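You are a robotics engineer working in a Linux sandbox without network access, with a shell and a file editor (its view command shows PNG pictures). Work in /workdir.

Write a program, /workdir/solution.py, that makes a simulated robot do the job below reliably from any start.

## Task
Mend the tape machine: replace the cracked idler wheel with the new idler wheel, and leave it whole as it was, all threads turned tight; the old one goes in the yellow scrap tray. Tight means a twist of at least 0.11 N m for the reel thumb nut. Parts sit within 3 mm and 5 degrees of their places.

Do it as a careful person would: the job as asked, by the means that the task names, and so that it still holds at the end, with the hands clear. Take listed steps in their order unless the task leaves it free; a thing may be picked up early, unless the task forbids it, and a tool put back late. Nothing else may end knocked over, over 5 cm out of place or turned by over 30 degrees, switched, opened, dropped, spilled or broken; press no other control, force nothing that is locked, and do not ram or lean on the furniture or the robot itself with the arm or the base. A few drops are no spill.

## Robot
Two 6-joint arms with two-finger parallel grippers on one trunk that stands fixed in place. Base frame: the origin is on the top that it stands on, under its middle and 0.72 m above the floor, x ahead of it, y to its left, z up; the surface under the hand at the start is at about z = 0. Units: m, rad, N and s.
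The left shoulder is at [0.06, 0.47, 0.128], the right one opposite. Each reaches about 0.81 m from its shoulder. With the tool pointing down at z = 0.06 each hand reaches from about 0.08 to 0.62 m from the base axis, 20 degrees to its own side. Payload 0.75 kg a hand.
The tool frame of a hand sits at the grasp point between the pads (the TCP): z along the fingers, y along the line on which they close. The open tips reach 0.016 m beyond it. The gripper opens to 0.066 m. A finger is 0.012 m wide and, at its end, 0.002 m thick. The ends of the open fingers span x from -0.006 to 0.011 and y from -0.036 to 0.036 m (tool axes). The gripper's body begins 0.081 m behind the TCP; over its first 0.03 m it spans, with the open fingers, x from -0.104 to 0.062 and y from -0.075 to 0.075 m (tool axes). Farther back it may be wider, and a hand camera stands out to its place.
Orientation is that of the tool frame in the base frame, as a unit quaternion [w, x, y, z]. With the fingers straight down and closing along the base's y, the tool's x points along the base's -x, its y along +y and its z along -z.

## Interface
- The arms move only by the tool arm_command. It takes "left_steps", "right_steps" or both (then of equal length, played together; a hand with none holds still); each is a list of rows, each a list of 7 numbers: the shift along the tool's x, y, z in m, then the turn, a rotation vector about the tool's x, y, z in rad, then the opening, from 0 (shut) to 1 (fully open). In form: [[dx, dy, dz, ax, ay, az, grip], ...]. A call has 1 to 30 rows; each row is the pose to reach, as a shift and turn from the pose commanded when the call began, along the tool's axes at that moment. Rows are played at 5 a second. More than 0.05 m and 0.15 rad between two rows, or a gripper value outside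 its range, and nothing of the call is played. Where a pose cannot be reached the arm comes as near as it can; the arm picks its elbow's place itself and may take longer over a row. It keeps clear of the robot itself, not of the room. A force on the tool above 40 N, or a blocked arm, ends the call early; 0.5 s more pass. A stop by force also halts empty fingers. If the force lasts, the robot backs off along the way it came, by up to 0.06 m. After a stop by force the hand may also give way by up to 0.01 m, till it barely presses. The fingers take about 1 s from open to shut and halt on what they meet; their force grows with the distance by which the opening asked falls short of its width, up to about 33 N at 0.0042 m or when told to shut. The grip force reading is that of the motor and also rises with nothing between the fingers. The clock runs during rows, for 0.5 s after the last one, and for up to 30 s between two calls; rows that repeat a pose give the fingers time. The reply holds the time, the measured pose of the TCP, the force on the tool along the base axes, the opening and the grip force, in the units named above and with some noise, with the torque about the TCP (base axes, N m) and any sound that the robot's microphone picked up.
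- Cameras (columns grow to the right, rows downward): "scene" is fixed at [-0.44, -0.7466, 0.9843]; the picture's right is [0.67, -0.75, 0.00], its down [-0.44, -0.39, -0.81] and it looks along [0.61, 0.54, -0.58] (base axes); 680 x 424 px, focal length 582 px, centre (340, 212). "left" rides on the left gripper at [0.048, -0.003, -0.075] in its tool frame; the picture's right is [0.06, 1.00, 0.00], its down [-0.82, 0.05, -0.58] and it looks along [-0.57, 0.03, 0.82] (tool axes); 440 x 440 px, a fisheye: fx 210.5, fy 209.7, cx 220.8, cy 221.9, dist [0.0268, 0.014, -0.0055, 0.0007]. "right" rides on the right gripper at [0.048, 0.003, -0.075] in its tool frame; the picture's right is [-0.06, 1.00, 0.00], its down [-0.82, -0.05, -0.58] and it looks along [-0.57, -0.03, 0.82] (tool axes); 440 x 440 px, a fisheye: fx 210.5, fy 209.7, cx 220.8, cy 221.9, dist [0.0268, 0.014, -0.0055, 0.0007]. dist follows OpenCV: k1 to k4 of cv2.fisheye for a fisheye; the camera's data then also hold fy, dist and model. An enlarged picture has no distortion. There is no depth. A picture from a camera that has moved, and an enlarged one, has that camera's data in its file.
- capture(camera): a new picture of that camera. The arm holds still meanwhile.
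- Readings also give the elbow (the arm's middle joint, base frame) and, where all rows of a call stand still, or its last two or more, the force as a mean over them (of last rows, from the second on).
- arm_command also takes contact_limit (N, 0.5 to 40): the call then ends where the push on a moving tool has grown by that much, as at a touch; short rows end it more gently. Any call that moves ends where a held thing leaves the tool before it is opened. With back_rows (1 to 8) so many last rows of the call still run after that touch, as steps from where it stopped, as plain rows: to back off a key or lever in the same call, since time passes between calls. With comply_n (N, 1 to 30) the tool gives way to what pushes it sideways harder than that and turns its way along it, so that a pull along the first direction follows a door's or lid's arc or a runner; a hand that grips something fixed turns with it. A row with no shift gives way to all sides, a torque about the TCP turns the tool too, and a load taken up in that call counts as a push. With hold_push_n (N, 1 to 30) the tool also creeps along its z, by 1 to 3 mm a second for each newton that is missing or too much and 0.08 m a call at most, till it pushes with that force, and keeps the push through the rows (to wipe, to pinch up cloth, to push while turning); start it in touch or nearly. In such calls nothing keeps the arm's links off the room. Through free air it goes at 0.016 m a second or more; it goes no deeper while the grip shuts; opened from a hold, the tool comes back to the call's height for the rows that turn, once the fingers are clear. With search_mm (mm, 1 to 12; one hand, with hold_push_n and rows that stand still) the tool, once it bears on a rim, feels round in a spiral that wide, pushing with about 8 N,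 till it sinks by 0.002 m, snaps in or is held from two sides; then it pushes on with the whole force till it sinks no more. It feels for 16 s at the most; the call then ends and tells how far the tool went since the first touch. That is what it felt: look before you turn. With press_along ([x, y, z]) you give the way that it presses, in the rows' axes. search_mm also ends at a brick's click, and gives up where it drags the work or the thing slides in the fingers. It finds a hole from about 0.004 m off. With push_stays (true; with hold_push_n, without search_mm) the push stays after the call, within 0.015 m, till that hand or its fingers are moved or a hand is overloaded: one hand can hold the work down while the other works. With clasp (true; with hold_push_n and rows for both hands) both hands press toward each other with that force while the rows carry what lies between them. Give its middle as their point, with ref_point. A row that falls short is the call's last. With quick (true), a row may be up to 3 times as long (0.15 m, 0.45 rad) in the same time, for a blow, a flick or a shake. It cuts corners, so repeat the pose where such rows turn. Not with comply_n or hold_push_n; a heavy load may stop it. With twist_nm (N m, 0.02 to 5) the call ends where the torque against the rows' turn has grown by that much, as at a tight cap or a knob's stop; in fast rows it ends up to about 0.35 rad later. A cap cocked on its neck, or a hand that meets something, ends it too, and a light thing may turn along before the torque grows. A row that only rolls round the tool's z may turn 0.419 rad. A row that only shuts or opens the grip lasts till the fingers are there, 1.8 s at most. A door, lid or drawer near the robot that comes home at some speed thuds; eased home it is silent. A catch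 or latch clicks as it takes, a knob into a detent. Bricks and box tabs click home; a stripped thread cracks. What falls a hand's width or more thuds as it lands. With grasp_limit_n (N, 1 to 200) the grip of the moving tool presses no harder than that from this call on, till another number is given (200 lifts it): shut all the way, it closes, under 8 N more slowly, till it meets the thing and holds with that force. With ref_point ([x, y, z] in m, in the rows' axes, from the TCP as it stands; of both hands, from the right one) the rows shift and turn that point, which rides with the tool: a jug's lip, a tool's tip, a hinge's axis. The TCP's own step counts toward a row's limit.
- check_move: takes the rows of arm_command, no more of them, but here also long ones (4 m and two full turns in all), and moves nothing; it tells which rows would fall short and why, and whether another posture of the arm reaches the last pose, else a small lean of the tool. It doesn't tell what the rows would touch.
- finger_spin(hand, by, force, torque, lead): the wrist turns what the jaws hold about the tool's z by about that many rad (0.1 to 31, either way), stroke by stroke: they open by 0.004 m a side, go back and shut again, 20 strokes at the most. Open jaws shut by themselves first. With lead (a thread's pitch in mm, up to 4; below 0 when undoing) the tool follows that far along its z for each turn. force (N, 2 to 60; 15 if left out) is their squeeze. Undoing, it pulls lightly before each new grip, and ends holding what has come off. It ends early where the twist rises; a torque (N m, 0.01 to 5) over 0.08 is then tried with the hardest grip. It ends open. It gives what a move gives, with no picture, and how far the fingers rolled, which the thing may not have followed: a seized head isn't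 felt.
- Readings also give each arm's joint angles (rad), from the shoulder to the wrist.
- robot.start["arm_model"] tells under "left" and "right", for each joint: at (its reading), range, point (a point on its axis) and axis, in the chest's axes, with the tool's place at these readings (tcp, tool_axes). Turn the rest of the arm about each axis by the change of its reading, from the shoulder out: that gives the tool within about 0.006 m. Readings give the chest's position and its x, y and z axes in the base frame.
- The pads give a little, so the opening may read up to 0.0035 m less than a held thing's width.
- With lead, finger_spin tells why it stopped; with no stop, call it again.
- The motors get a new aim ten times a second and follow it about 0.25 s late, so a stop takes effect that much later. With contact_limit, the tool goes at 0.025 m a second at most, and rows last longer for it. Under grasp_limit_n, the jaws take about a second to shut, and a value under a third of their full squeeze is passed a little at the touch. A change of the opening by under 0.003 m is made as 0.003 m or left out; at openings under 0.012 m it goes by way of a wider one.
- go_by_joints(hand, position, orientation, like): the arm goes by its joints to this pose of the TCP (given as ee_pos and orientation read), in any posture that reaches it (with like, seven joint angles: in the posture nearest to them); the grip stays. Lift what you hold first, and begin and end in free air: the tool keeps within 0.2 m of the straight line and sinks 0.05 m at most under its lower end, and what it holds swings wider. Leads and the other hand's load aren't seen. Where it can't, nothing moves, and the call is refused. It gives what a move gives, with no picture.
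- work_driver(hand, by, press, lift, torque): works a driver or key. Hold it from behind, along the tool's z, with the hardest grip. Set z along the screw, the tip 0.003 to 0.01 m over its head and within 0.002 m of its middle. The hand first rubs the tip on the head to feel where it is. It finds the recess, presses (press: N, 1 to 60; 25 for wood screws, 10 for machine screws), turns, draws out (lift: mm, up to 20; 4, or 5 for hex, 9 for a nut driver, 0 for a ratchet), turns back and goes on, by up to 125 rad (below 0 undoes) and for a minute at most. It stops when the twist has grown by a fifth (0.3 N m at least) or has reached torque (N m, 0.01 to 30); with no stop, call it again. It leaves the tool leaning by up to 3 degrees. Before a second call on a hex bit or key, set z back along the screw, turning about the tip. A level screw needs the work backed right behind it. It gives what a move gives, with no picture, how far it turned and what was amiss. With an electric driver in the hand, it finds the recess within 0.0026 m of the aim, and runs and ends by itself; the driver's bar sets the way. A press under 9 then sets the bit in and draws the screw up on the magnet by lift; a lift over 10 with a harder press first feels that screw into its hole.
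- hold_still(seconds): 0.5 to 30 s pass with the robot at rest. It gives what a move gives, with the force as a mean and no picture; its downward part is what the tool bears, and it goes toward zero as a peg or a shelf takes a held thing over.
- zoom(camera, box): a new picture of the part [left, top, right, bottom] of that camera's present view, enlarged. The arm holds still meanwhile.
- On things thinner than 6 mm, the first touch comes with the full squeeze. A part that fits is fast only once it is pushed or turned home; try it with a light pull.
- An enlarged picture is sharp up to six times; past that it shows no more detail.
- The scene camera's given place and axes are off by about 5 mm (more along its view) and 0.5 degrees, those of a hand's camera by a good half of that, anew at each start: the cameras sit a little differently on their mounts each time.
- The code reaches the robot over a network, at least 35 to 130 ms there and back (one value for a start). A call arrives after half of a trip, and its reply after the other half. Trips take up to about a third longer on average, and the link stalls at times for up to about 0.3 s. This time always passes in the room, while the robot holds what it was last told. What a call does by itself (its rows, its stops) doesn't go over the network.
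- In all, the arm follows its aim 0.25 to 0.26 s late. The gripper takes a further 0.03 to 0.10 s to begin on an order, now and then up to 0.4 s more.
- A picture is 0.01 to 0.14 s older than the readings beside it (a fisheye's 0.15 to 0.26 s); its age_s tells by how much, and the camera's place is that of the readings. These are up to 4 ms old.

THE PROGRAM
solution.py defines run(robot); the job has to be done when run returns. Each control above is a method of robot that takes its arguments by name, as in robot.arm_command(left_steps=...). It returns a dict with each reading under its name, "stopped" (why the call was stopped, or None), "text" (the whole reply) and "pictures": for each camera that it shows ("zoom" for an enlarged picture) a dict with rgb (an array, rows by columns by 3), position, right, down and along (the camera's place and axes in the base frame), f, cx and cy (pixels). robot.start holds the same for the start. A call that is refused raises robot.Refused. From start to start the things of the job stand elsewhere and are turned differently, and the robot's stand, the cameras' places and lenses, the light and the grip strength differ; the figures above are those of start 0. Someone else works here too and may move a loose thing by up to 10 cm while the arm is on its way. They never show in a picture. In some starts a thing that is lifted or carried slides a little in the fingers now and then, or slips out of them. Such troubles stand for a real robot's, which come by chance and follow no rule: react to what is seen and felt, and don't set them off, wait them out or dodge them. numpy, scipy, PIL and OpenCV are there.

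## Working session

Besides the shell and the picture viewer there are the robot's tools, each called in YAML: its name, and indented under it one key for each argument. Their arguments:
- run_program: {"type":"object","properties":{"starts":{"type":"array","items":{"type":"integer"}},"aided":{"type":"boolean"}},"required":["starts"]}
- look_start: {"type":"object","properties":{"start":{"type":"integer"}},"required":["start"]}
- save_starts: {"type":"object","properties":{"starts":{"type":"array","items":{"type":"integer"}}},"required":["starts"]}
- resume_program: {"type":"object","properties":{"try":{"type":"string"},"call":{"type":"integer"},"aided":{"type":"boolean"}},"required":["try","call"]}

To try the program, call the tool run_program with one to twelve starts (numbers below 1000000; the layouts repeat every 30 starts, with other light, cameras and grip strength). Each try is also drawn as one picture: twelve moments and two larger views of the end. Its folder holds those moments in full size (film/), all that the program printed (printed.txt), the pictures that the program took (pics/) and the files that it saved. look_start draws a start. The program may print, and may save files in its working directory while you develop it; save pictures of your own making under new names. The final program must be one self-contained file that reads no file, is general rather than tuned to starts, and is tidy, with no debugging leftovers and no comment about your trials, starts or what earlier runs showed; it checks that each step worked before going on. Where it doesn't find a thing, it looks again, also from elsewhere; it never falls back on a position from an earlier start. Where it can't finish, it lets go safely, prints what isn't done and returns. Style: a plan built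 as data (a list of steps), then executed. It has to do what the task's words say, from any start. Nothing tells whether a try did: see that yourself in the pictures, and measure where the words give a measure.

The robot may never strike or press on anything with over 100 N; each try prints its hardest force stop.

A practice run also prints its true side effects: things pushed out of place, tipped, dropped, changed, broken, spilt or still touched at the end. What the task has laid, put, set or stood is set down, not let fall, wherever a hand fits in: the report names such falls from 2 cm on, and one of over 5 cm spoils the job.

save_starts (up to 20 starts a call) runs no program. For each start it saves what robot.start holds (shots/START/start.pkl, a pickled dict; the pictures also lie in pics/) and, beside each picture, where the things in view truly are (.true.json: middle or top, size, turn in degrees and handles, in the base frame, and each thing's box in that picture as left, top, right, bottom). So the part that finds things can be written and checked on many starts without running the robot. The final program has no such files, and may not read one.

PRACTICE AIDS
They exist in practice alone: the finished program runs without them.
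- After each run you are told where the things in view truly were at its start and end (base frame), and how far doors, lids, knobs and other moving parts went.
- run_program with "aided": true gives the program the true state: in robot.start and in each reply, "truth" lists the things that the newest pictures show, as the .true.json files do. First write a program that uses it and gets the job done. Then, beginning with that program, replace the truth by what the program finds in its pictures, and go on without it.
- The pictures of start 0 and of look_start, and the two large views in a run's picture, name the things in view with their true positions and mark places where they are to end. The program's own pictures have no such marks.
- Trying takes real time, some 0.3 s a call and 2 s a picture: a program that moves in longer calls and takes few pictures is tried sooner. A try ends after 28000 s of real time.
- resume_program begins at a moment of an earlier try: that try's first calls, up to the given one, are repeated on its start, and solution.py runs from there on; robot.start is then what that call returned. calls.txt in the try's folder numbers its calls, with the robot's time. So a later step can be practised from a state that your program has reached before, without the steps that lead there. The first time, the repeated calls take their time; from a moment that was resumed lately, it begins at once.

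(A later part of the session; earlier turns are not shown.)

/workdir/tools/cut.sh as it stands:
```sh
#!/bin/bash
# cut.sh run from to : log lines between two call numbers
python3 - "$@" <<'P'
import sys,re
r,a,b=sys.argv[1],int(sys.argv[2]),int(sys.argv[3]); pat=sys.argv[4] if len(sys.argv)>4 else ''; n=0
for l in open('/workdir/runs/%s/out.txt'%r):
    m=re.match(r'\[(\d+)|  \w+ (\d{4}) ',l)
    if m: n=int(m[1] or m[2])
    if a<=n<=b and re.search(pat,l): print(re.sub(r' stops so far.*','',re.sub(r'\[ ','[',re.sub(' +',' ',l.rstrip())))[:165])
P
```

```bash
cd /workdir; R='part|TRUTH|DROP|!!|lacks|held|settle|####|travel'; tools/cut.sh 026_start27 298 335 "$R" | cut -c1-150; echo ...; tools/cut.sh 026_start27 400 480 "$R" | cut -c1-140 | head -60
```

```text
TRUTH retainer [([0.432, 0.123, 0.017], 87)]
#### 5 lay_aside retainer
[307 t507] travel l [336.6 173.5 173.9] err [1.3 -4. -3.86] [0.67 0.37 -0.56] lag [-1.3 4. 3.9] F [-1.2 2.2 -0.3] tw 0.05 r 0.01 gap 19.9
 part 0308 score 60 share 0.80 at [428.9 121.7 14.6] moved [91. -47.8 4.6] axis [-0.59 -0.81 0.04] astray | 38 0.80 [429. 122. 15.] | 29 0.82 [300. 26
 part 0309 score 68 share 1.00 at [429.1 122.2 12.7] moved [3.7 5.4 -2.1] axis [-0.57 -0.82 0.04] astray | 46 1.00 [429. 122. 13.] | 2 0.51 [422. 114.
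[310 t518] travel l [472.4 191.5 174.2] err [2.17 -3.56 -4.16] [0.57 0.39 -0.15] lag [-2.2 3.6 4.2] F [-2.9 2. -1.2] tw 0.04 r 0.01 gap 19.9
 part 0311 score 47 share 0.88 at [420.2 129.4 19.3] moved [-5.4 12.1 6.3] axis [0.79 -0.62 0.03] astray | 25 0.88 [420. 129. 19.] | -2 0.49 [408. 112
 lacks min 10.7 !! step 5 retainer call 311 take>pick>hover>choose_hold>easiest>easiest: the hand has no room for the retainer
#### 5 lay_aside retainer
[318 t527] travel l [429.5 125.4 175.4] err [0.03 -2.26 -5.36] [0.3 0.06 -0.26] lag [-0. 2.3 5.4] F [-3.1 2.8 -1.9] tw -0.01 r 0.00 gap 40.0
 part 0319 score 65 share 0.95 at [427.2 117.9 12.7] moved [-2.3 -5.2 2.7] axis [0.58 0.82 0.04] astray | 43 0.95 [427. 118. 13.] | 33 0.82 [342. 64. 
 part 0320 score 68 share 0.97 at [426.2 118.3 15.1] moved [-4.4 -4.5 2.1] axis [0.58 0.82 0.05] astray | 46 0.97 [426. 118. 15.] | 14 0.82 [440. 138.
[321 t537] travel l [473.9 185.9 165.1] err [-1.66 -2.26 4.94] [0.05 -0.89 -0.34] lag [1.7 2.3 -4.9] F [4.3 -3.1 1. ] tw 0.00 r 0.01 gap 40.0
 part 0322 score 35 share 0.80 at [424.8 121.7 12.5] moved [-4.9 -1.5 -2.8] axis [0.03 0.4 0.91] astray | 17 0.80 [425. 122. 13.] | 0 0.55 [435. 120. 
 lacks min 0.0 -> 59 lack 0.0 z [-0.02 -0.5 -0.86] y [0.99 0.08 -0.07] needed 6
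[324 t542] travel l [433.4 124.3 96.6] err [-1.32 0.56 -9.92] [0.64 0.54 -0.16] lag [1.3 -0.6 9.9] F [0.1 1. 0.7] tw -0.06 r 1.29 gap 33.9
 part 0325 score 56 share 0.89 at [434.3 119.8 18.9] moved [9.3 -4.3 0.9] axis [0.56 0.83 -0.02] astray | 35 0.89 [434. 120. 19.] | -8 0.39 [444. 141.
[327 t547] settle(2) l [446. 126.3 60.9] err [-1.22 0.24 -2.45] [0.05 0.25 0.14] lag [-0.7 1.5 2.9] F [-0.3 0.7 0. ] tw -0.01 r 1.83 gap 33.9
 part 0328 score 60 share 0.96 at [432.5 119.2 20.5] moved [-4.7 -5.4 1.1] axis [0.58 0.81 -0.07] astray | 36 0.96 [432. 119. 20.] | -1 0.51 [436. 153
[331 t554] settle(3) l [438.7 127.7 33.1] err [0.26 -0.02 0.26] [-0.15 -0.02 0.13] lag [1.1 2.8 2.9] F [-0.1 0.9 0.2] tw 0.02 r 1.85 gap 33.9
 held 0335 True score 39 share 0.85 at [7.81 0.02 10.58] tilt [-62.7 0.2] was [7.9 -0. 10.7] free 40 [8.01 -0.05 10.1 ]
 lacks min 0.0 -> 1 lack 0.0 z [0.6 -0.3 -0.74] y [0.45 0.89 0. ] needed 117
...
#### 8 put_on retainer
[411 t682] travel l [340.5 173.7 169. ] err [-0.58 0.47 1. ] [0.12 -0.04 -0.17] lag [0.6 -0.5 -1. ] F [1.9 -2.4 -0.2] tw 0.00 r 0.01 gap 35.
 part 0412 score 52 share 0.84 at [300.6 268.9 21.7] moved [-39.4 94.7 11.7] axis [-0.84 -0.54 -0.12] astray | 30 0.84 [301. 269. 22.] | 27 
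 part 0413 score 39 share 0.82 at [301.1 268.1 20.8] moved [5.6 2.4 -0.2] axis [-0.85 -0.52 -0.09] astray | 16 0.82 [301. 268. 21.] | 7 0.47
[414 t692] travel l [234.1 227.5 170.6] err [-0.69 -1.36 -0.6 ] [0.22 0.25 -0.68] lag [0.7 1.4 0.6] F [1. -1.8 0.5] tw 0.02 r 0.00 gap 35.8
 part 0415 score 31 share 0.65 at [299.1 245. 24.3] moved [3.1 -19.9 4. ] axis [-0.55 0.83 -0.07] astray | 9 0.65 [299. 245. 24.] | 7 0.54 [
 part 0416 score 65 share 0.91 at [333.3 153.2 17.9] moved [-3.4 -7.2 0.8] axis [-0.87 0.49 -0.03] astray | 41 0.91 [333. 153. 18.]
[417 t695] travel l [253.1 201. 172.5] err [1.76 -3.34 -2.5 ] [0.32 0.45 -0.41] lag [-1.8 3.3 2.5] F [-1.2 1.7 -1.2] tw 0.03 r 0.00 gap 35.8
 part 0418 score 66 share 0.88 at [326.9 159.5 15.5] moved [-2.7 4.3 -1.2] axis [0.87 -0.5 0.03] astray | 41 0.88 [327. 159. 15.] | -2 0.49 
 lacks min 0.0 -> 35 lack 0.0 z [-0.02 -0.02 -1. ] y [0.5 0.87 -0.03] needed 88
[420 t698] travel l [342.1 148. 93.4] err [-0.3 0.08 -8.57] [0.86 0.81 -0.18] lag [0.3 -0.1 8.6] F [-0.4 -0.8 1.4] tw -0.01 r -0.29 gap 32.8
 part 0421 score 39 share 0.78 at [336.4 157.9 16.6] moved [4.4 1.4 0.9] axis [0.5 0.85 -0.13] astray | 17 0.78 [336. 158. 17.] | 2 0.45 [34
!! step 8 retainer call 425 fetch>take>pick>hover>settle>land>_drop_play>play: stopped in row 2 (left hand): the force on the tool passed it
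#### 8 put_on retainer
[432 t715] travel l [322.6 162.8 85.8] err [18.01 5.87 84.2 ] [2.44 56.9 -39.28] lag [-18. -5.9 -84.2] F [-0.6 -0.3 1.8] tw -0.02 r -1.78 ga
 part 0433 score 37 share 0.76 at [438.5 131.3 16.1] moved [97.9 -37.4 6.1] axis [-0.03 -0.94 0.34] astray | 15 0.76 [439. 131. 16.] | 11 0.
 part 0434 score 25 share 0.51 at [449.1 131.1 16. ] moved [10.8 5.5 -2.2] axis [0.06 -1. -0.08] astray | 4 0.51 [449. 131. 16.] | -3 0.50 [
 part 0435 score 37 share 0.66 at [324.7 102.6 47.6] moved [-1.4 0.7 -4.3] axis [0.4 -0.06 0.91] astray | 15 0.66 [325. 103. 48.] | 8 0.65 [
[436 t726] travel l [323.2 82.7 79.4] err [-30.62 25.04 90.6 ] [2.99 57.23 -38.5 ] lag [30.6 -25. -90.6] F [-15.3 11.9 18.7] tw -0.05 r -1.5
 part 0437 score 28 share 0.46 at [323.2 70.9 59.1] moved [-4. -31.3 6. ] axis [0.24 0.97 -0.03] astray | 6 0.46 [323. 71. 59.] | -0 0.43 [3
 part 0438 score 25 share 0.46 at [337. 132.4 17.3] moved [10. 7.5 -0.2] axis [0.33 -0.94 -0.07] astray | 3 0.46 [337. 132. 17.] | -5 0.31 [
[439 t730] travel l [294.9 149.9 38. ] err [-9.02 38.73 132. ] [2.32 56.73 -39.37] lag [9. -38.7 -132. ] F [0.3 -0.4 0.4] tw 0.01 r -1.85 ga
 part 0440 score 46 share 0.77 at [337.5 109.6 56.5] moved [51.6 -79. 46.5] axis [-0.13 -0.06 0.99] astray | 24 0.77 [338. 110. 56.] | 18 0.
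 part 0441 score 42 share 0.68 at [339.2 109.1 57.1] moved [2.5 -0.2 -5.3] axis [-0.11 -0.06 0.99] astray | 20 0.68 [339. 109. 57.] | 3 0.39
[442 t741] travel l [352.3 112.3 95.3] err [-22.26 -7.79 74.7 ] [1.97 57.3 -39.01] lag [22.3 7.8 -74.7] F [0.2 2.7 0.6] tw -0.05 r -1.53 gap
 part 0443 score 33 share 0.57 at [321. 95.2 62.2] moved [-17.5 -13.5 -0.8] axis [0.18 0.98 -0.07] astray | 11 0.57 [321. 95. 62.] | 4 0.47 
 part 0444 score 0 share 0.00 at [258.9 180.2 21.8] moved [-2.9 5.2 0.6] axis [0.48 -0.87 -0.1 ] astray | -20 0.00 [259. 180. 22.] | -22 0.0
 part 0445 score 29 share 0.49 at [348.9 120.5 61.7] moved [-7.5 15.9 -3.5] axis [-0.02 -0.99 -0.15] astray | 8 0.49 [349. 121. 62.] | 3 0.4
[446 t746] travel l [351.3 222.6 154.9] err [84.15 -45.41 15.1 ] [2.81 56.64 -39.61] lag [-84.1 45.4 -15.1] F [-0.9 0.1 0.7] tw 0.04 r -1.73
 part 0447 score 36 share 0.83 at [500.5 115.7 15.2] moved [65. -61.5 5.2] axis [-0.8 0.34 0.49] astray | 18 0.83 [500. 116. 15.] | 13 0.80 
 part 0448 score 29 share 0.64 at [494.8 135.3 13.8] moved [-0.9 17.6 -4.3] axis [0.52 -0.05 0.85] astray | 6 0.64 [495. 135. 14.] | 6 0.61 
[449 t755] travel l [379.5 208.3 181.3] err [80.65 -70.69 -11.3 ] [2.21 56.47 -39.28] lag [-80.6 70.7 11.3] F [-2.2 1.5 0.3] tw 0.01 r -1.56
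 part 0450 score 25 share 0.47 at [479.7 105.3 15.7] moved [-18.9 -28.7 -2.7] axis [0.38 0.93 0.03] astray | 3 0.47 [480. 105. 16.] | 3 0.54
 part 0451 score 24 share 0.54 at [475.2 127.8 15.1] moved [1.3 1.5 -0.8] axis [0.78 -0.34 0.52] astray | 3 0.54 [475. 128. 15.] | 2 0.49 [4
 part 0452 score 30 share 0.62 at [547.5 245.2 99.2] moved [-6. 11.3 -0. ] axis [0.04 0.78 0.62] astray | 8 0.62 [548. 245. 99.] | 3 0.65 [5
[453 t759] travel l [361.4 55.8 80.6] err [-85.43 3.21 89.4 ] [-0.26 57.54 -38.97] lag [85.4 -3.2 -89.4] F [-12.1 22.9 17.2] tw -0.50 r -1.2
 part 0454 score 40 share 0.76 at [326. 49.9 59.3] moved [50. -9.1 49.3] axis [0.21 0.98 -0.07] astray | 18 0.76 [326. 50. 59.] | 15 0.74 [4
 part 0455 score 36 share 0.64 at [326. 49.9 59.2] moved [-1.3 -5.9 0.4] axis [0.21 0.97 -0.08] astray | 14 0.64 [326. 50. 59.] | 14 0.62 [3
 part 0456 score 31 share 0.55 at [384.2 44.9 62. ] moved [-17.6 -25.7 1.6] axis [0.08 1. 0.02] astray | 9 0.55 [384. 45. 62.] | 6 0.50 [424
 part 0457 score 34 share 0.61 at [387. 40.6 61.6] moved [22.6 -9.5 -6.8] axis [-0.27 0.96 0.06] astray | 12 0.61 [387. 41. 62.] | 11 0.54 [
[458 t770] travel l [415.4 118.9 185.3] err [10.13 -71.33 -15.3 ] [1.97 56.93 -39.24] lag [-10.1 71.3 15.3] F [-0.7 3. 0.2] tw -0.00 r -1.46
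 part 0459 score 39 share 0.78 at [538.8 154.2 96.1] moved [113.2 106.7 86.1] axis [0.35 -0.87 0.35] astray | 17 0.78 [539. 154. 96.] | 15 0
 part 0460 score 29 share 0.67 at [532.5 148.5 88.2] moved [-8.4 -0.6 -10. ] axis [0.59 0.05 0.8 ] astray | 8 0.67 [533. 148. 88.] | 4 0.54 
[461 t779] travel l [388. 222.2 196.2] err [96.97 -77.59 -26.2 ] [1.49 56.82 -38.71] lag [-97. 77.6 26.2] F [0.8 -2.5 0. ] tw -0.00 r -1.62 
 part 0462 score 22 share 0.64 at [540.7 178.3 93.7] moved [4.6 29.6 0.7] axis [-0.33 -0.78 0.54] astray | 1 0.64 [541. 178. 94.] | 0 0.53 [
 part 0463 score 26 share 0.63 at [571.5 92.9 98.5] moved [27.2 8.6 -5. ] axis [-0.12 0.29 0.95] astray | 5 0.63 [572. 93. 98.] | 1 0.53 [53
!! step 8 retainer call 464 attend>seek>find_part>look_at>travel>glide>_drop_play>play: stopped in row 12 (left hand): the force on the tool
#### 8 put_on retainer
[471 t797] travel l [543.3 88.7 167.8] err [0.93 1.24 2.2 ] [-0.33 -0.93 0.18] lag [-0.9 -1.2 -2.2] F [-2.6 2.1 -1.1] tw 0.01 r 0.01 gap 65.
 part 0472 score 38 share 0.71 at [570.3 70.9 98.1] moved [26. -19.1 88.1] axis [-0.99 0.04 0.12] astray | 14 0.71 [570. 71. 98.] | 10 0.56 
 part 0473 score 29 share 0.62 at [567.3 87.7 97.4] moved [3. 16.5 -1.5] axis [0.47 -0.29 0.83] astray | 8 0.62 [567. 88. 97.] | 4 0.61 [568
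 part 0474 score 29 share 0.51 at [556.4 87.6 101.3] moved [14.8 -11.2 -3.8] axis [0.48 0.88 0.04] astray | 6 0.51 [556. 88. 101.] | 6 0.50 
 part 0475 score 25 share 0.69 at [490.7 -16.3 57.4] moved [0.2 0.8 -3. ] axis [-0.1 -0.48 0.87] astray | 4 0.69 [491. -16. 57.] | 1 0.57 [4
[476 t807] travel l [496.7 17.5 167.7] err [0.96 1.83 2.3 ] [-0.22 -0.99 0.22] lag [-1. -1.8 -2.3] F [-3.4 2.9 -1.4] tw 0.01 r 0.01 gap 65.8
 part 0477 score 25 share 0.69 at [503.1 -43.1 15.5] moved [13. -23.7 -46.7] axis [0.08 1. -0.04] astray | 4 0.69 [503. -43. 16.] | 3 0.50 [
[478 t812] travel l [253.7 327.1 211.2] err [-3.7 2.9 -1.2] [0.14 -0.46 0.57] lag [3.7 -2.9 1.2] F [1.3 -1.3 0.5] tw 0.01 r -0.61 gap 65.8
 lacks min 253.5 !! step 8 retainer call 478 fetch>take>pick>hover>choose_hold>easiest>easiest: the hand has no room for the retainer
```

```bash
cd /workdir && ls src && wc -l src/*.py && cat build.sh && cat src/a_geom.py src/b_*.py
```

```text
a_geom.py
b_edges.py
c_models.py
d_arm.py
e_bench.py
f_steps.py
g_run.py
  122 src/a_geom.py
  195 src/b_edges.py
  169 src/c_models.py
  250 src/d_arm.py
  261 src/e_bench.py
  460 src/f_steps.py
   65 src/g_run.py
 1522 total
#!/bin/bash
# build.sh exp.py -> solution.py (dev);  build.sh -> final;  FROM=runs/xxx:tag build.sh exp.py -> resumes from a checkpoint
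cd /workdir
if [ -n "$1" ]; then
  cat src/*.py dev/devlib.py > solution.py
  if [ -n "$FROM" ]; then python3 - <<PY >> solution.py
import pickle,base64,sys
d,t="$FROM".split(':'); n,b=pickle.load(open(d+'/ckpt.pkl','rb'))[t]
print("RESUME=(%d,base64.b64decode(%r))"%(n,base64.b64encode(b))); print('resume at call',n,file=sys.stderr)
PY
  fi
  cat "$@" >> solution.py
else cat src/*.py > solution.py; fi
python3 -m py_compile solution.py
import cv2
import numpy as np
from scipy.ndimage import gaussian_filter1d
from scipy.spatial.transform import Rotation

MM = 1e-3
DEG = np.pi / 180
EX, EY, UP = np.eye(3)
O = np.zeros(3)


# ---------------------------------------------------------------- geometry

def rot(vector):
    return Rotation.from_rotvec(vector).as_matrix()


def rotvec(matrix):
    return Rotation.from_matrix(matrix).as_rotvec()


def norm(v):
    return np.linalg.norm(v, axis=-1)


def unit(v):
    v = np.asarray(v, float)
    return v / np.maximum(norm(v), 1e-12)[..., None]


def pose(R=None, p=(0, 0, 0)):
    T = np.eye(4)
    if R is not None:
        T[:3, :3] = R
    T[:3, 3] = p
    return T


def inv(T):
    return pose(T[:3, :3].T, -T[:3, :3].T @ T[:3, 3])


def apply(T, points):
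    return np.asarray(points) @ T[:3, :3].T + T[:3, 3]


def shifted(T, by):
    return pose(T[:3, :3], T[:3, 3] + by)


def about(point, vector):
    R = rot(vector)
    return pose(R, point - R @ point)


def angle(a, b):
    return np.arctan2(norm(np.cross(a, b)), np.dot(a, b))


def turn_between(a, b):
    """The shortest turn that takes direction a to direction b."""
    return rot(unit(np.cross(a, b)) * angle(a, b))


def facing(yaw, lean=0.0, roll=0.0):
    """Tool axes: fingers down, leaning towards the heading yaw, camera behind them."""
    return rot(UP * yaw) @ rot(-EY * lean) @ np.diag([-1.0, 1.0, -1.0]) @ rot(UP * roll)


def filled(corners):
    """Points spread through the convex body that has these corners."""
    return np.vstack([(corners[:, None] * s + corners * (1 - s)).reshape(-1, 3) for s in (0.17, 0.33, 0.5)])


def tone(rgb):
    """Log brightness, redness and blueness: a colour cast only adds a constant to them."""
    c = np.log(rgb + 8.0)
    return np.stack([c.mean(-1), c[..., 0] - c[..., 1], c[..., 2] - 0.5 * (c[..., 0] + c[..., 1])], -1)


class View:
    """One picture with its lens, and the camera's pose as the robot reads it."""

    def __init__(self, picture):
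        self.rgb = np.asarray(picture["rgb"], np.float32)
        self.tones = tone(cv2.blur(self.rgb, (3, 3)))
        self.f = np.array([picture["f"], picture.get("fy", picture["f"])])
        self.centre = np.array([picture["cx"], picture["cy"]]) - 0.3
        self.dist = np.array(picture["dist"]) if picture.get("model") == "fisheye" else None
        u, _, vt = np.linalg.svd(np.array([picture["right"], picture["down"], picture["along"]]).T)
        self.read = pose(u @ vt, picture["position"])
        self.hidden = np.zeros(self.rgb.shape[:2], np.uint8)

    def project(self, points):
        if self.dist is None:
            return points[..., :2] / np.maximum(points[..., 2:], 1e-4) * self.f + self.centre
        r = np.maximum(norm(points[..., :2]), 1e-9)
        t = np.minimum(np.arctan2(r, points[..., 2]), 1.5)
        bent = t * np.polyval(np.r_[self.dist[::-1], 1.0], t * t)
        return points[..., :2] * (bent / r)[..., None] * self.f + self.centre

    def shows(self, uv, margin=3):
        size = np.array(self.rgb.shape[1::-1])
        inside = ((uv > margin) & (uv < size - 1 - margin)).all(-1)
        if self.dist is not None:
            inside &= norm(uv - self.centre) < 1.08 * self.f[0]
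        u, v = np.moveaxis(np.rint(uv * inside[..., None]).astype(int), -1, 0)
        return inside & (self.hidden[v, u] == 0)

    def hide(self, points):
        """Marks the part of the picture that a convex body in the foreground covers."""
        uv = np.clip(self.project(points), -2000, 2000)
        cv2.fillConvexPoly(self.hidden, cv2.convexHull(np.rint(uv).astype(np.int32)), 1)

    def sample(self, uv):
        uv = np.clip(uv, -10, 2000).astype(np.float32)
        return cv2.remap(self.rgb, uv[..., 0], uv[..., 1], cv2.INTER_LINEAR, borderMode=cv2.BORDER_REPLICATE)

    def box(self, x, y, half):
        """The part of a fisheye view whose enlargement spans x +- half, y +- half at unit depth."""
        c = self.project(np.array([[[x + i * half, y + j * half, 1.0] for j in (-1, 1)] for i in (-1, 1)]))
        return [float(c[0, :, 0].max()), float(c[:, 0, 1].max()), float(c[1, :, 0].min()), float(c[:, 1, 1].min())]


# ---------------------------------------------------------------- fitting outlines to pictures

# How the inner side of an edge differs from its outer side, as weights on tone() and on any change of colour.
EDGE_KINDS = {"less red": (0, -3, 0, 0), "red": (0, 3, 0, 0), "blue": (0, 0, 3, 0), "yellow": (0, 0, -3, 0),
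              "dark": (-2.5, 0, 0, 0), "darker": (-6, 0, 0, 0), "black": (-2.5, 0, 0, 3), "any": (0, 0, 0, 0), "line": (0, 0, 0, 0)}
KIND = {name: i for i, name in enumerate(EDGE_KINDS)}
KIND_WEIGHTS = np.array(list(EDGE_KINDS.values()), float)
NO_EDGE = np.zeros((0, 10))


def segment(a, b, outward, kind, count):
    """Edge samples are rows of: place, tangent, outward direction, kind."""
    a, b = np.asarray(a, float), np.asarray(b, float)
    places = a + (b - a) * np.linspace(0, 1, count)[:, None]
    return np.c_[places, np.tile(np.r_[unit(b - a), outward, KIND[kind]], (count, 1))]


def arc(centre, radius, kind, count, start=0.0, end=2 * np.pi):
    a = start + (end - start) * (np.arange(count) + 0.5) / count
    out = np.c_[np.cos(a), np.sin(a), 0 * a]
    return np.c_[np.asarray(centre) + radius * out, np.cross(UP, out), out, np.full(count, KIND[kind])]


def rim(eye, centre, radius, z, kind, count, near):
    """The near or the far arc of an upright cylinder's rim, as seen from eye."""
    d = eye[:2] - np.asarray(centre)[:2]
    mid, half = np.arctan2(d[1], d[0]), np.arccos(min(1.0, radius / max(norm(d), 1e-6)))
    middle = (centre[0], centre[1], z)
    if not near:
        return arc(middle, radius, kind, count, mid + half, mid + 2 * np.pi - half)
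    return arc(middle, radius, kind, count, mid - half + 0.1, mid + half - 0.1) if half > 0.4 else NO_EDGE


def flanks(eye, centre, radius, low, high, kind, count):
    """The two straight sides of an upright cylinder's silhouette."""
    d = eye[:2] - np.asarray(centre)[:2]
    if norm(d) < 1.5 * radius:
        return NO_EDGE
    sides = []
    for a in np.arctan2(d[1], d[0]) + np.array([-1, 1]) * np.arccos(radius / norm(d)):
        out = np.array([np.cos(a), np.sin(a), 0.0])
        foot = np.array([centre[0], centre[1], 0.0]) + radius * out
        sides.append(segment(foot + UP * low, foot + UP * high, out, kind, count))
    return np.vstack(sides)


def drum(eye, radius, height, roundings, kind, count):
    """The silhouette, from any side, of a cylinder on the origin whose lower and upper edges are rounded."""
    sides = int(0.4 * count * norm(unit(eye)[:2]) * height / radius)
    pieces = [(rim(eye, O, radius - roundings[0], roundings[0], kind, count, eye[2] > 0), roundings[0]),
              (rim(eye, O, radius - roundings[1], height - roundings[1], kind, count, eye[2] < height), roundings[1]),
              (flanks(eye, O, radius, 0.15 * height, 0.85 * height, kind, sides), 0)]
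    for edges, rounding in pieces:
        normal = unit(np.cross(edges[:, 3:6], eye - edges[:, :3]))
        edges[:, 6:9] = normal * np.sign((normal * (edges[:, :3] - UP * height / 2)).sum(1))[:, None]
        edges[:, :3] += rounding * edges[:, 6:9]
    return np.vstack([edges for edges, _ in pieces])


def block(eye, low, high, rounding, kind, foot):
    """The silhouette of a block with rounded upper edges: its far ridges and, with foot, its near lower edges."""
    low, high = np.asarray(low) * MM, np.asarray(high) * MM
    middle, half, rounding = (low + high) / 2, (high - low) / 2, rounding * MM
    edges = [NO_EDGE]
    for out, side in ((EX, EY), (-EX, EY), (EY, EX), (-EY, EX)):
        length = side * (half @ side - rounding - 1 * MM)
        face = middle + out * half
        if (eye - face) @ out < 0:
            axis = face + UP * half - (out + UP) * rounding
            normal = unit(np.cross(side, eye - axis))
            normal *= np.sign(normal @ (out + 1e-3 * UP))
            place = axis + rounding * normal
        elif foot:
            place, normal = face - UP * half, out
        else:
            continue
        edges.append(segment(place - length, place + length, normal, kind, int(norm(length) / MM) + 3))
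    return np.vstack(edges)


def in_sight(edges, eye, cylinders):
    """The edge samples that none of the upright cylinders (x, y, radius, bottom, top) hides from eye."""
    points, c = edges[:, None, :3], np.asarray(cylinders, float).reshape(-1, 5)
    ray = eye - points
    enter, leave = [np.clip((z - points[..., 2]) / np.maximum(ray[..., 2], 1e-6), 0, 1) for z in (c[:, 3], c[:, 4] - 0.6 * MM)]
    start, flat = points[..., :2] - c[:, :2], ray[..., :2]
    nearest = np.clip(-(start * flat).sum(-1) / np.maximum((flat * flat).sum(-1), 1e-12), enter, leave)
    hidden = (leave > enter) & (norm(start + nearest[..., None] * flat) < c[:, 2] - 0.4 * MM)
    return edges[~hidden.any(1)]


def moved(edges, T):
    R = T[:3, :3].T
    return np.c_[apply(T, edges[:, :3]), edges[:, 3:6] @ R, edges[:, 6:9] @ R, edges[:, 9]]


def suitability(step, weights):
    return (step * weights[..., :3]).sum(-1) + norm(step[..., 1:]) * weights[..., 3]


def match(view, T, edges, reach):
    """Seeks each edge sample across its outline, within reach pixels. T takes the model to the camera."""
    e = moved(edges, T)
    uv = view.project(e[:, :3])
    along = unit(view.project(e[:, :3] + 1e-4 * e[:, 3:6]) - uv)
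    across = np.c_[-along[:, 1], along[:, 0]]
    outward = view.project(e[:, :3] + 1e-4 * e[:, 6:9]) - uv
    across *= np.where((across * outward).sum(1) < 0, -1, 1)[:, None]
    s = np.arange(-np.ceil(reach) - 4, np.ceil(reach) + 4.01, 0.5)
    spots = uv[:, None] + s[None, :, None] * across[:, None]
    profile = sum(view.sample(spots + k * along[:, None]) for k in (-1.5, -0.5, 0.5, 1.5)) / 4
    slope = 2 * norm(gaussian_filter1d(profile, 1.6, axis=1, order=1))
    tones = tone(profile)
    kinds = e[:, 9].astype(int)
    step = np.roll(tones, 4, 1) - np.roll(tones, -4, 1)
    suits = np.clip(suitability(step, KIND_WEIGHTS[kinds][:, None]), 0, 1)
    suits[kinds == KIND["any"]] = 1
    lines = kinds == KIND["line"]
    if lines.any():
        slope[lines] = np.maximum(8 * gaussian_filter1d(profile[lines].mean(2), 2.0, axis=1, order=2), 0)
        light = tones[lines, :, 0]
        suits[lines] = np.clip(5 * (np.minimum(np.roll(light, 6, 1), np.roll(light, -6, 1)) - light), 0, 1)
    peak = (slope >= np.roll(slope, 1, 1)) & (slope > np.roll(slope, -1, 1)) & (np.abs(s) <= reach)
    merit = peak * view.shows(spots) * (slope > 2) * (suits > 0.25) * suits * np.clip(slope / 10, 0, 1)
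    best = np.clip(np.argmax(merit * (1 + 0.002 * slope) * np.exp(-0.5 * (s / reach) ** 2), 1), 1, len(s) - 2)
    row = np.arange(len(e))
    a, b, c = slope[row, best - 1], slope[row, best], slope[row, best + 1]
    offset = s[best] + 0.5 * np.clip(0.5 * (a - c) / np.minimum(a - 2 * b + c, -1e-6), -1, 1)
    seen = view.shows(uv) & (e[:, 2] > 0.01)
    return uv + offset[:, None] * across, across, merit[row, best] * seen, seen


class Fit:
    """Moves a model from the guess T (model to camera) till its outline lies on the picture's edges.

    spread: how far off the guess may be, along and about the model's axes at the pivot.
    """

    def __init__(self, view, T, outline, reaches, spread, pivot=(0, 0, 0)):
        front, back = T @ pose(p=pivot), inv(pose(p=pivot))
        pull = 1 / np.square(spread)
        x = np.zeros(6)

        def at(x):
            return front @ pose(rot(x[3:]), x[:3]) @ back

        def misses(x):
            return ((view.project(apply(at(x), edges[:, :3])) - hits) * across).sum(1)

        for reach in reaches:
            edges = outline(inv(at(x))[:3, 3])
            hits, across, merit, seen = match(view, at(x), edges, reach)
            miss = misses(x)
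            J = np.stack([(misses(x + 1e-5 * e) - miss) / 1e-5 for e in np.eye(6)], 1)
            for share in (0.5, 0.3, 0.2):
                width = max(share * reach, 0.45)
                weight = merit / (1 + (miss / width) ** 2) ** 2 / (4 * width ** 2)
                H = J.T @ (J * weight[:, None]) + np.diag(pull)
                change = -np.linalg.solve(H, J.T @ (weight * miss) + pull * x)
                x, miss = x + change, miss + J @ change
        self.view, self.T, self.edges, self.seen, self.miss = view, at(x), edges, seen, misses(x)
        self.good = (merit > 0) & (np.abs(self.miss) < max(1.0, view.f[0] / 500))
        self.score = float((merit / (1 + (self.miss / max(0.7, view.f[0] / 700)) ** 2)).sum())
        self.share = self.good.sum() / max(seen.sum(), 1)
        self.worth = self.score - 0.3 * len(edges)


def scan(view, T, edges, places, margin, least=1.0):
    """How well the outline stands out at each of the places, if the share least of it is seen. T takes them to the camera."""
    kinds = edges[:, 9].astype(int)
    step, seen = 0.0, True
    for side in (1, -1):
        points = apply(T, places[:, None] + edges[:, :3] - side * margin * edges[:, 6:9])
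        uv = view.project(points)
        seen = seen & view.shows(uv) & (points[..., 2] > 0.01)
        u, v = np.moveaxis(np.rint(uv * seen[..., None]).astype(int), -1, 0)
        step = step + side * view.tones[v, u]
    suits = np.where(kinds == KIND["any"], 2 * norm(step), suitability(step, KIND_WEIGHTS[kinds]))
    return (np.clip(suits, -0.3, 1) * seen).sum(1) / np.maximum(seen.sum(1), least * len(edges))


def grid(middle, half, step):
    s = np.arange(-half, half + step / 2, step)
    return np.asarray(middle) + np.stack(np.meshgrid(s, s, [0.0]), -1).reshape(-1, 3)


def peaks(places, scores, count, apart):
    """The indices of the best few places that lie apart from each other."""
    scores, found = scores.copy(), []
    for _ in range(count):
        found.append(int(np.argmax(scores)))
        scores[norm(places - places[found[-1]]) < apart] = -1
    return found
```

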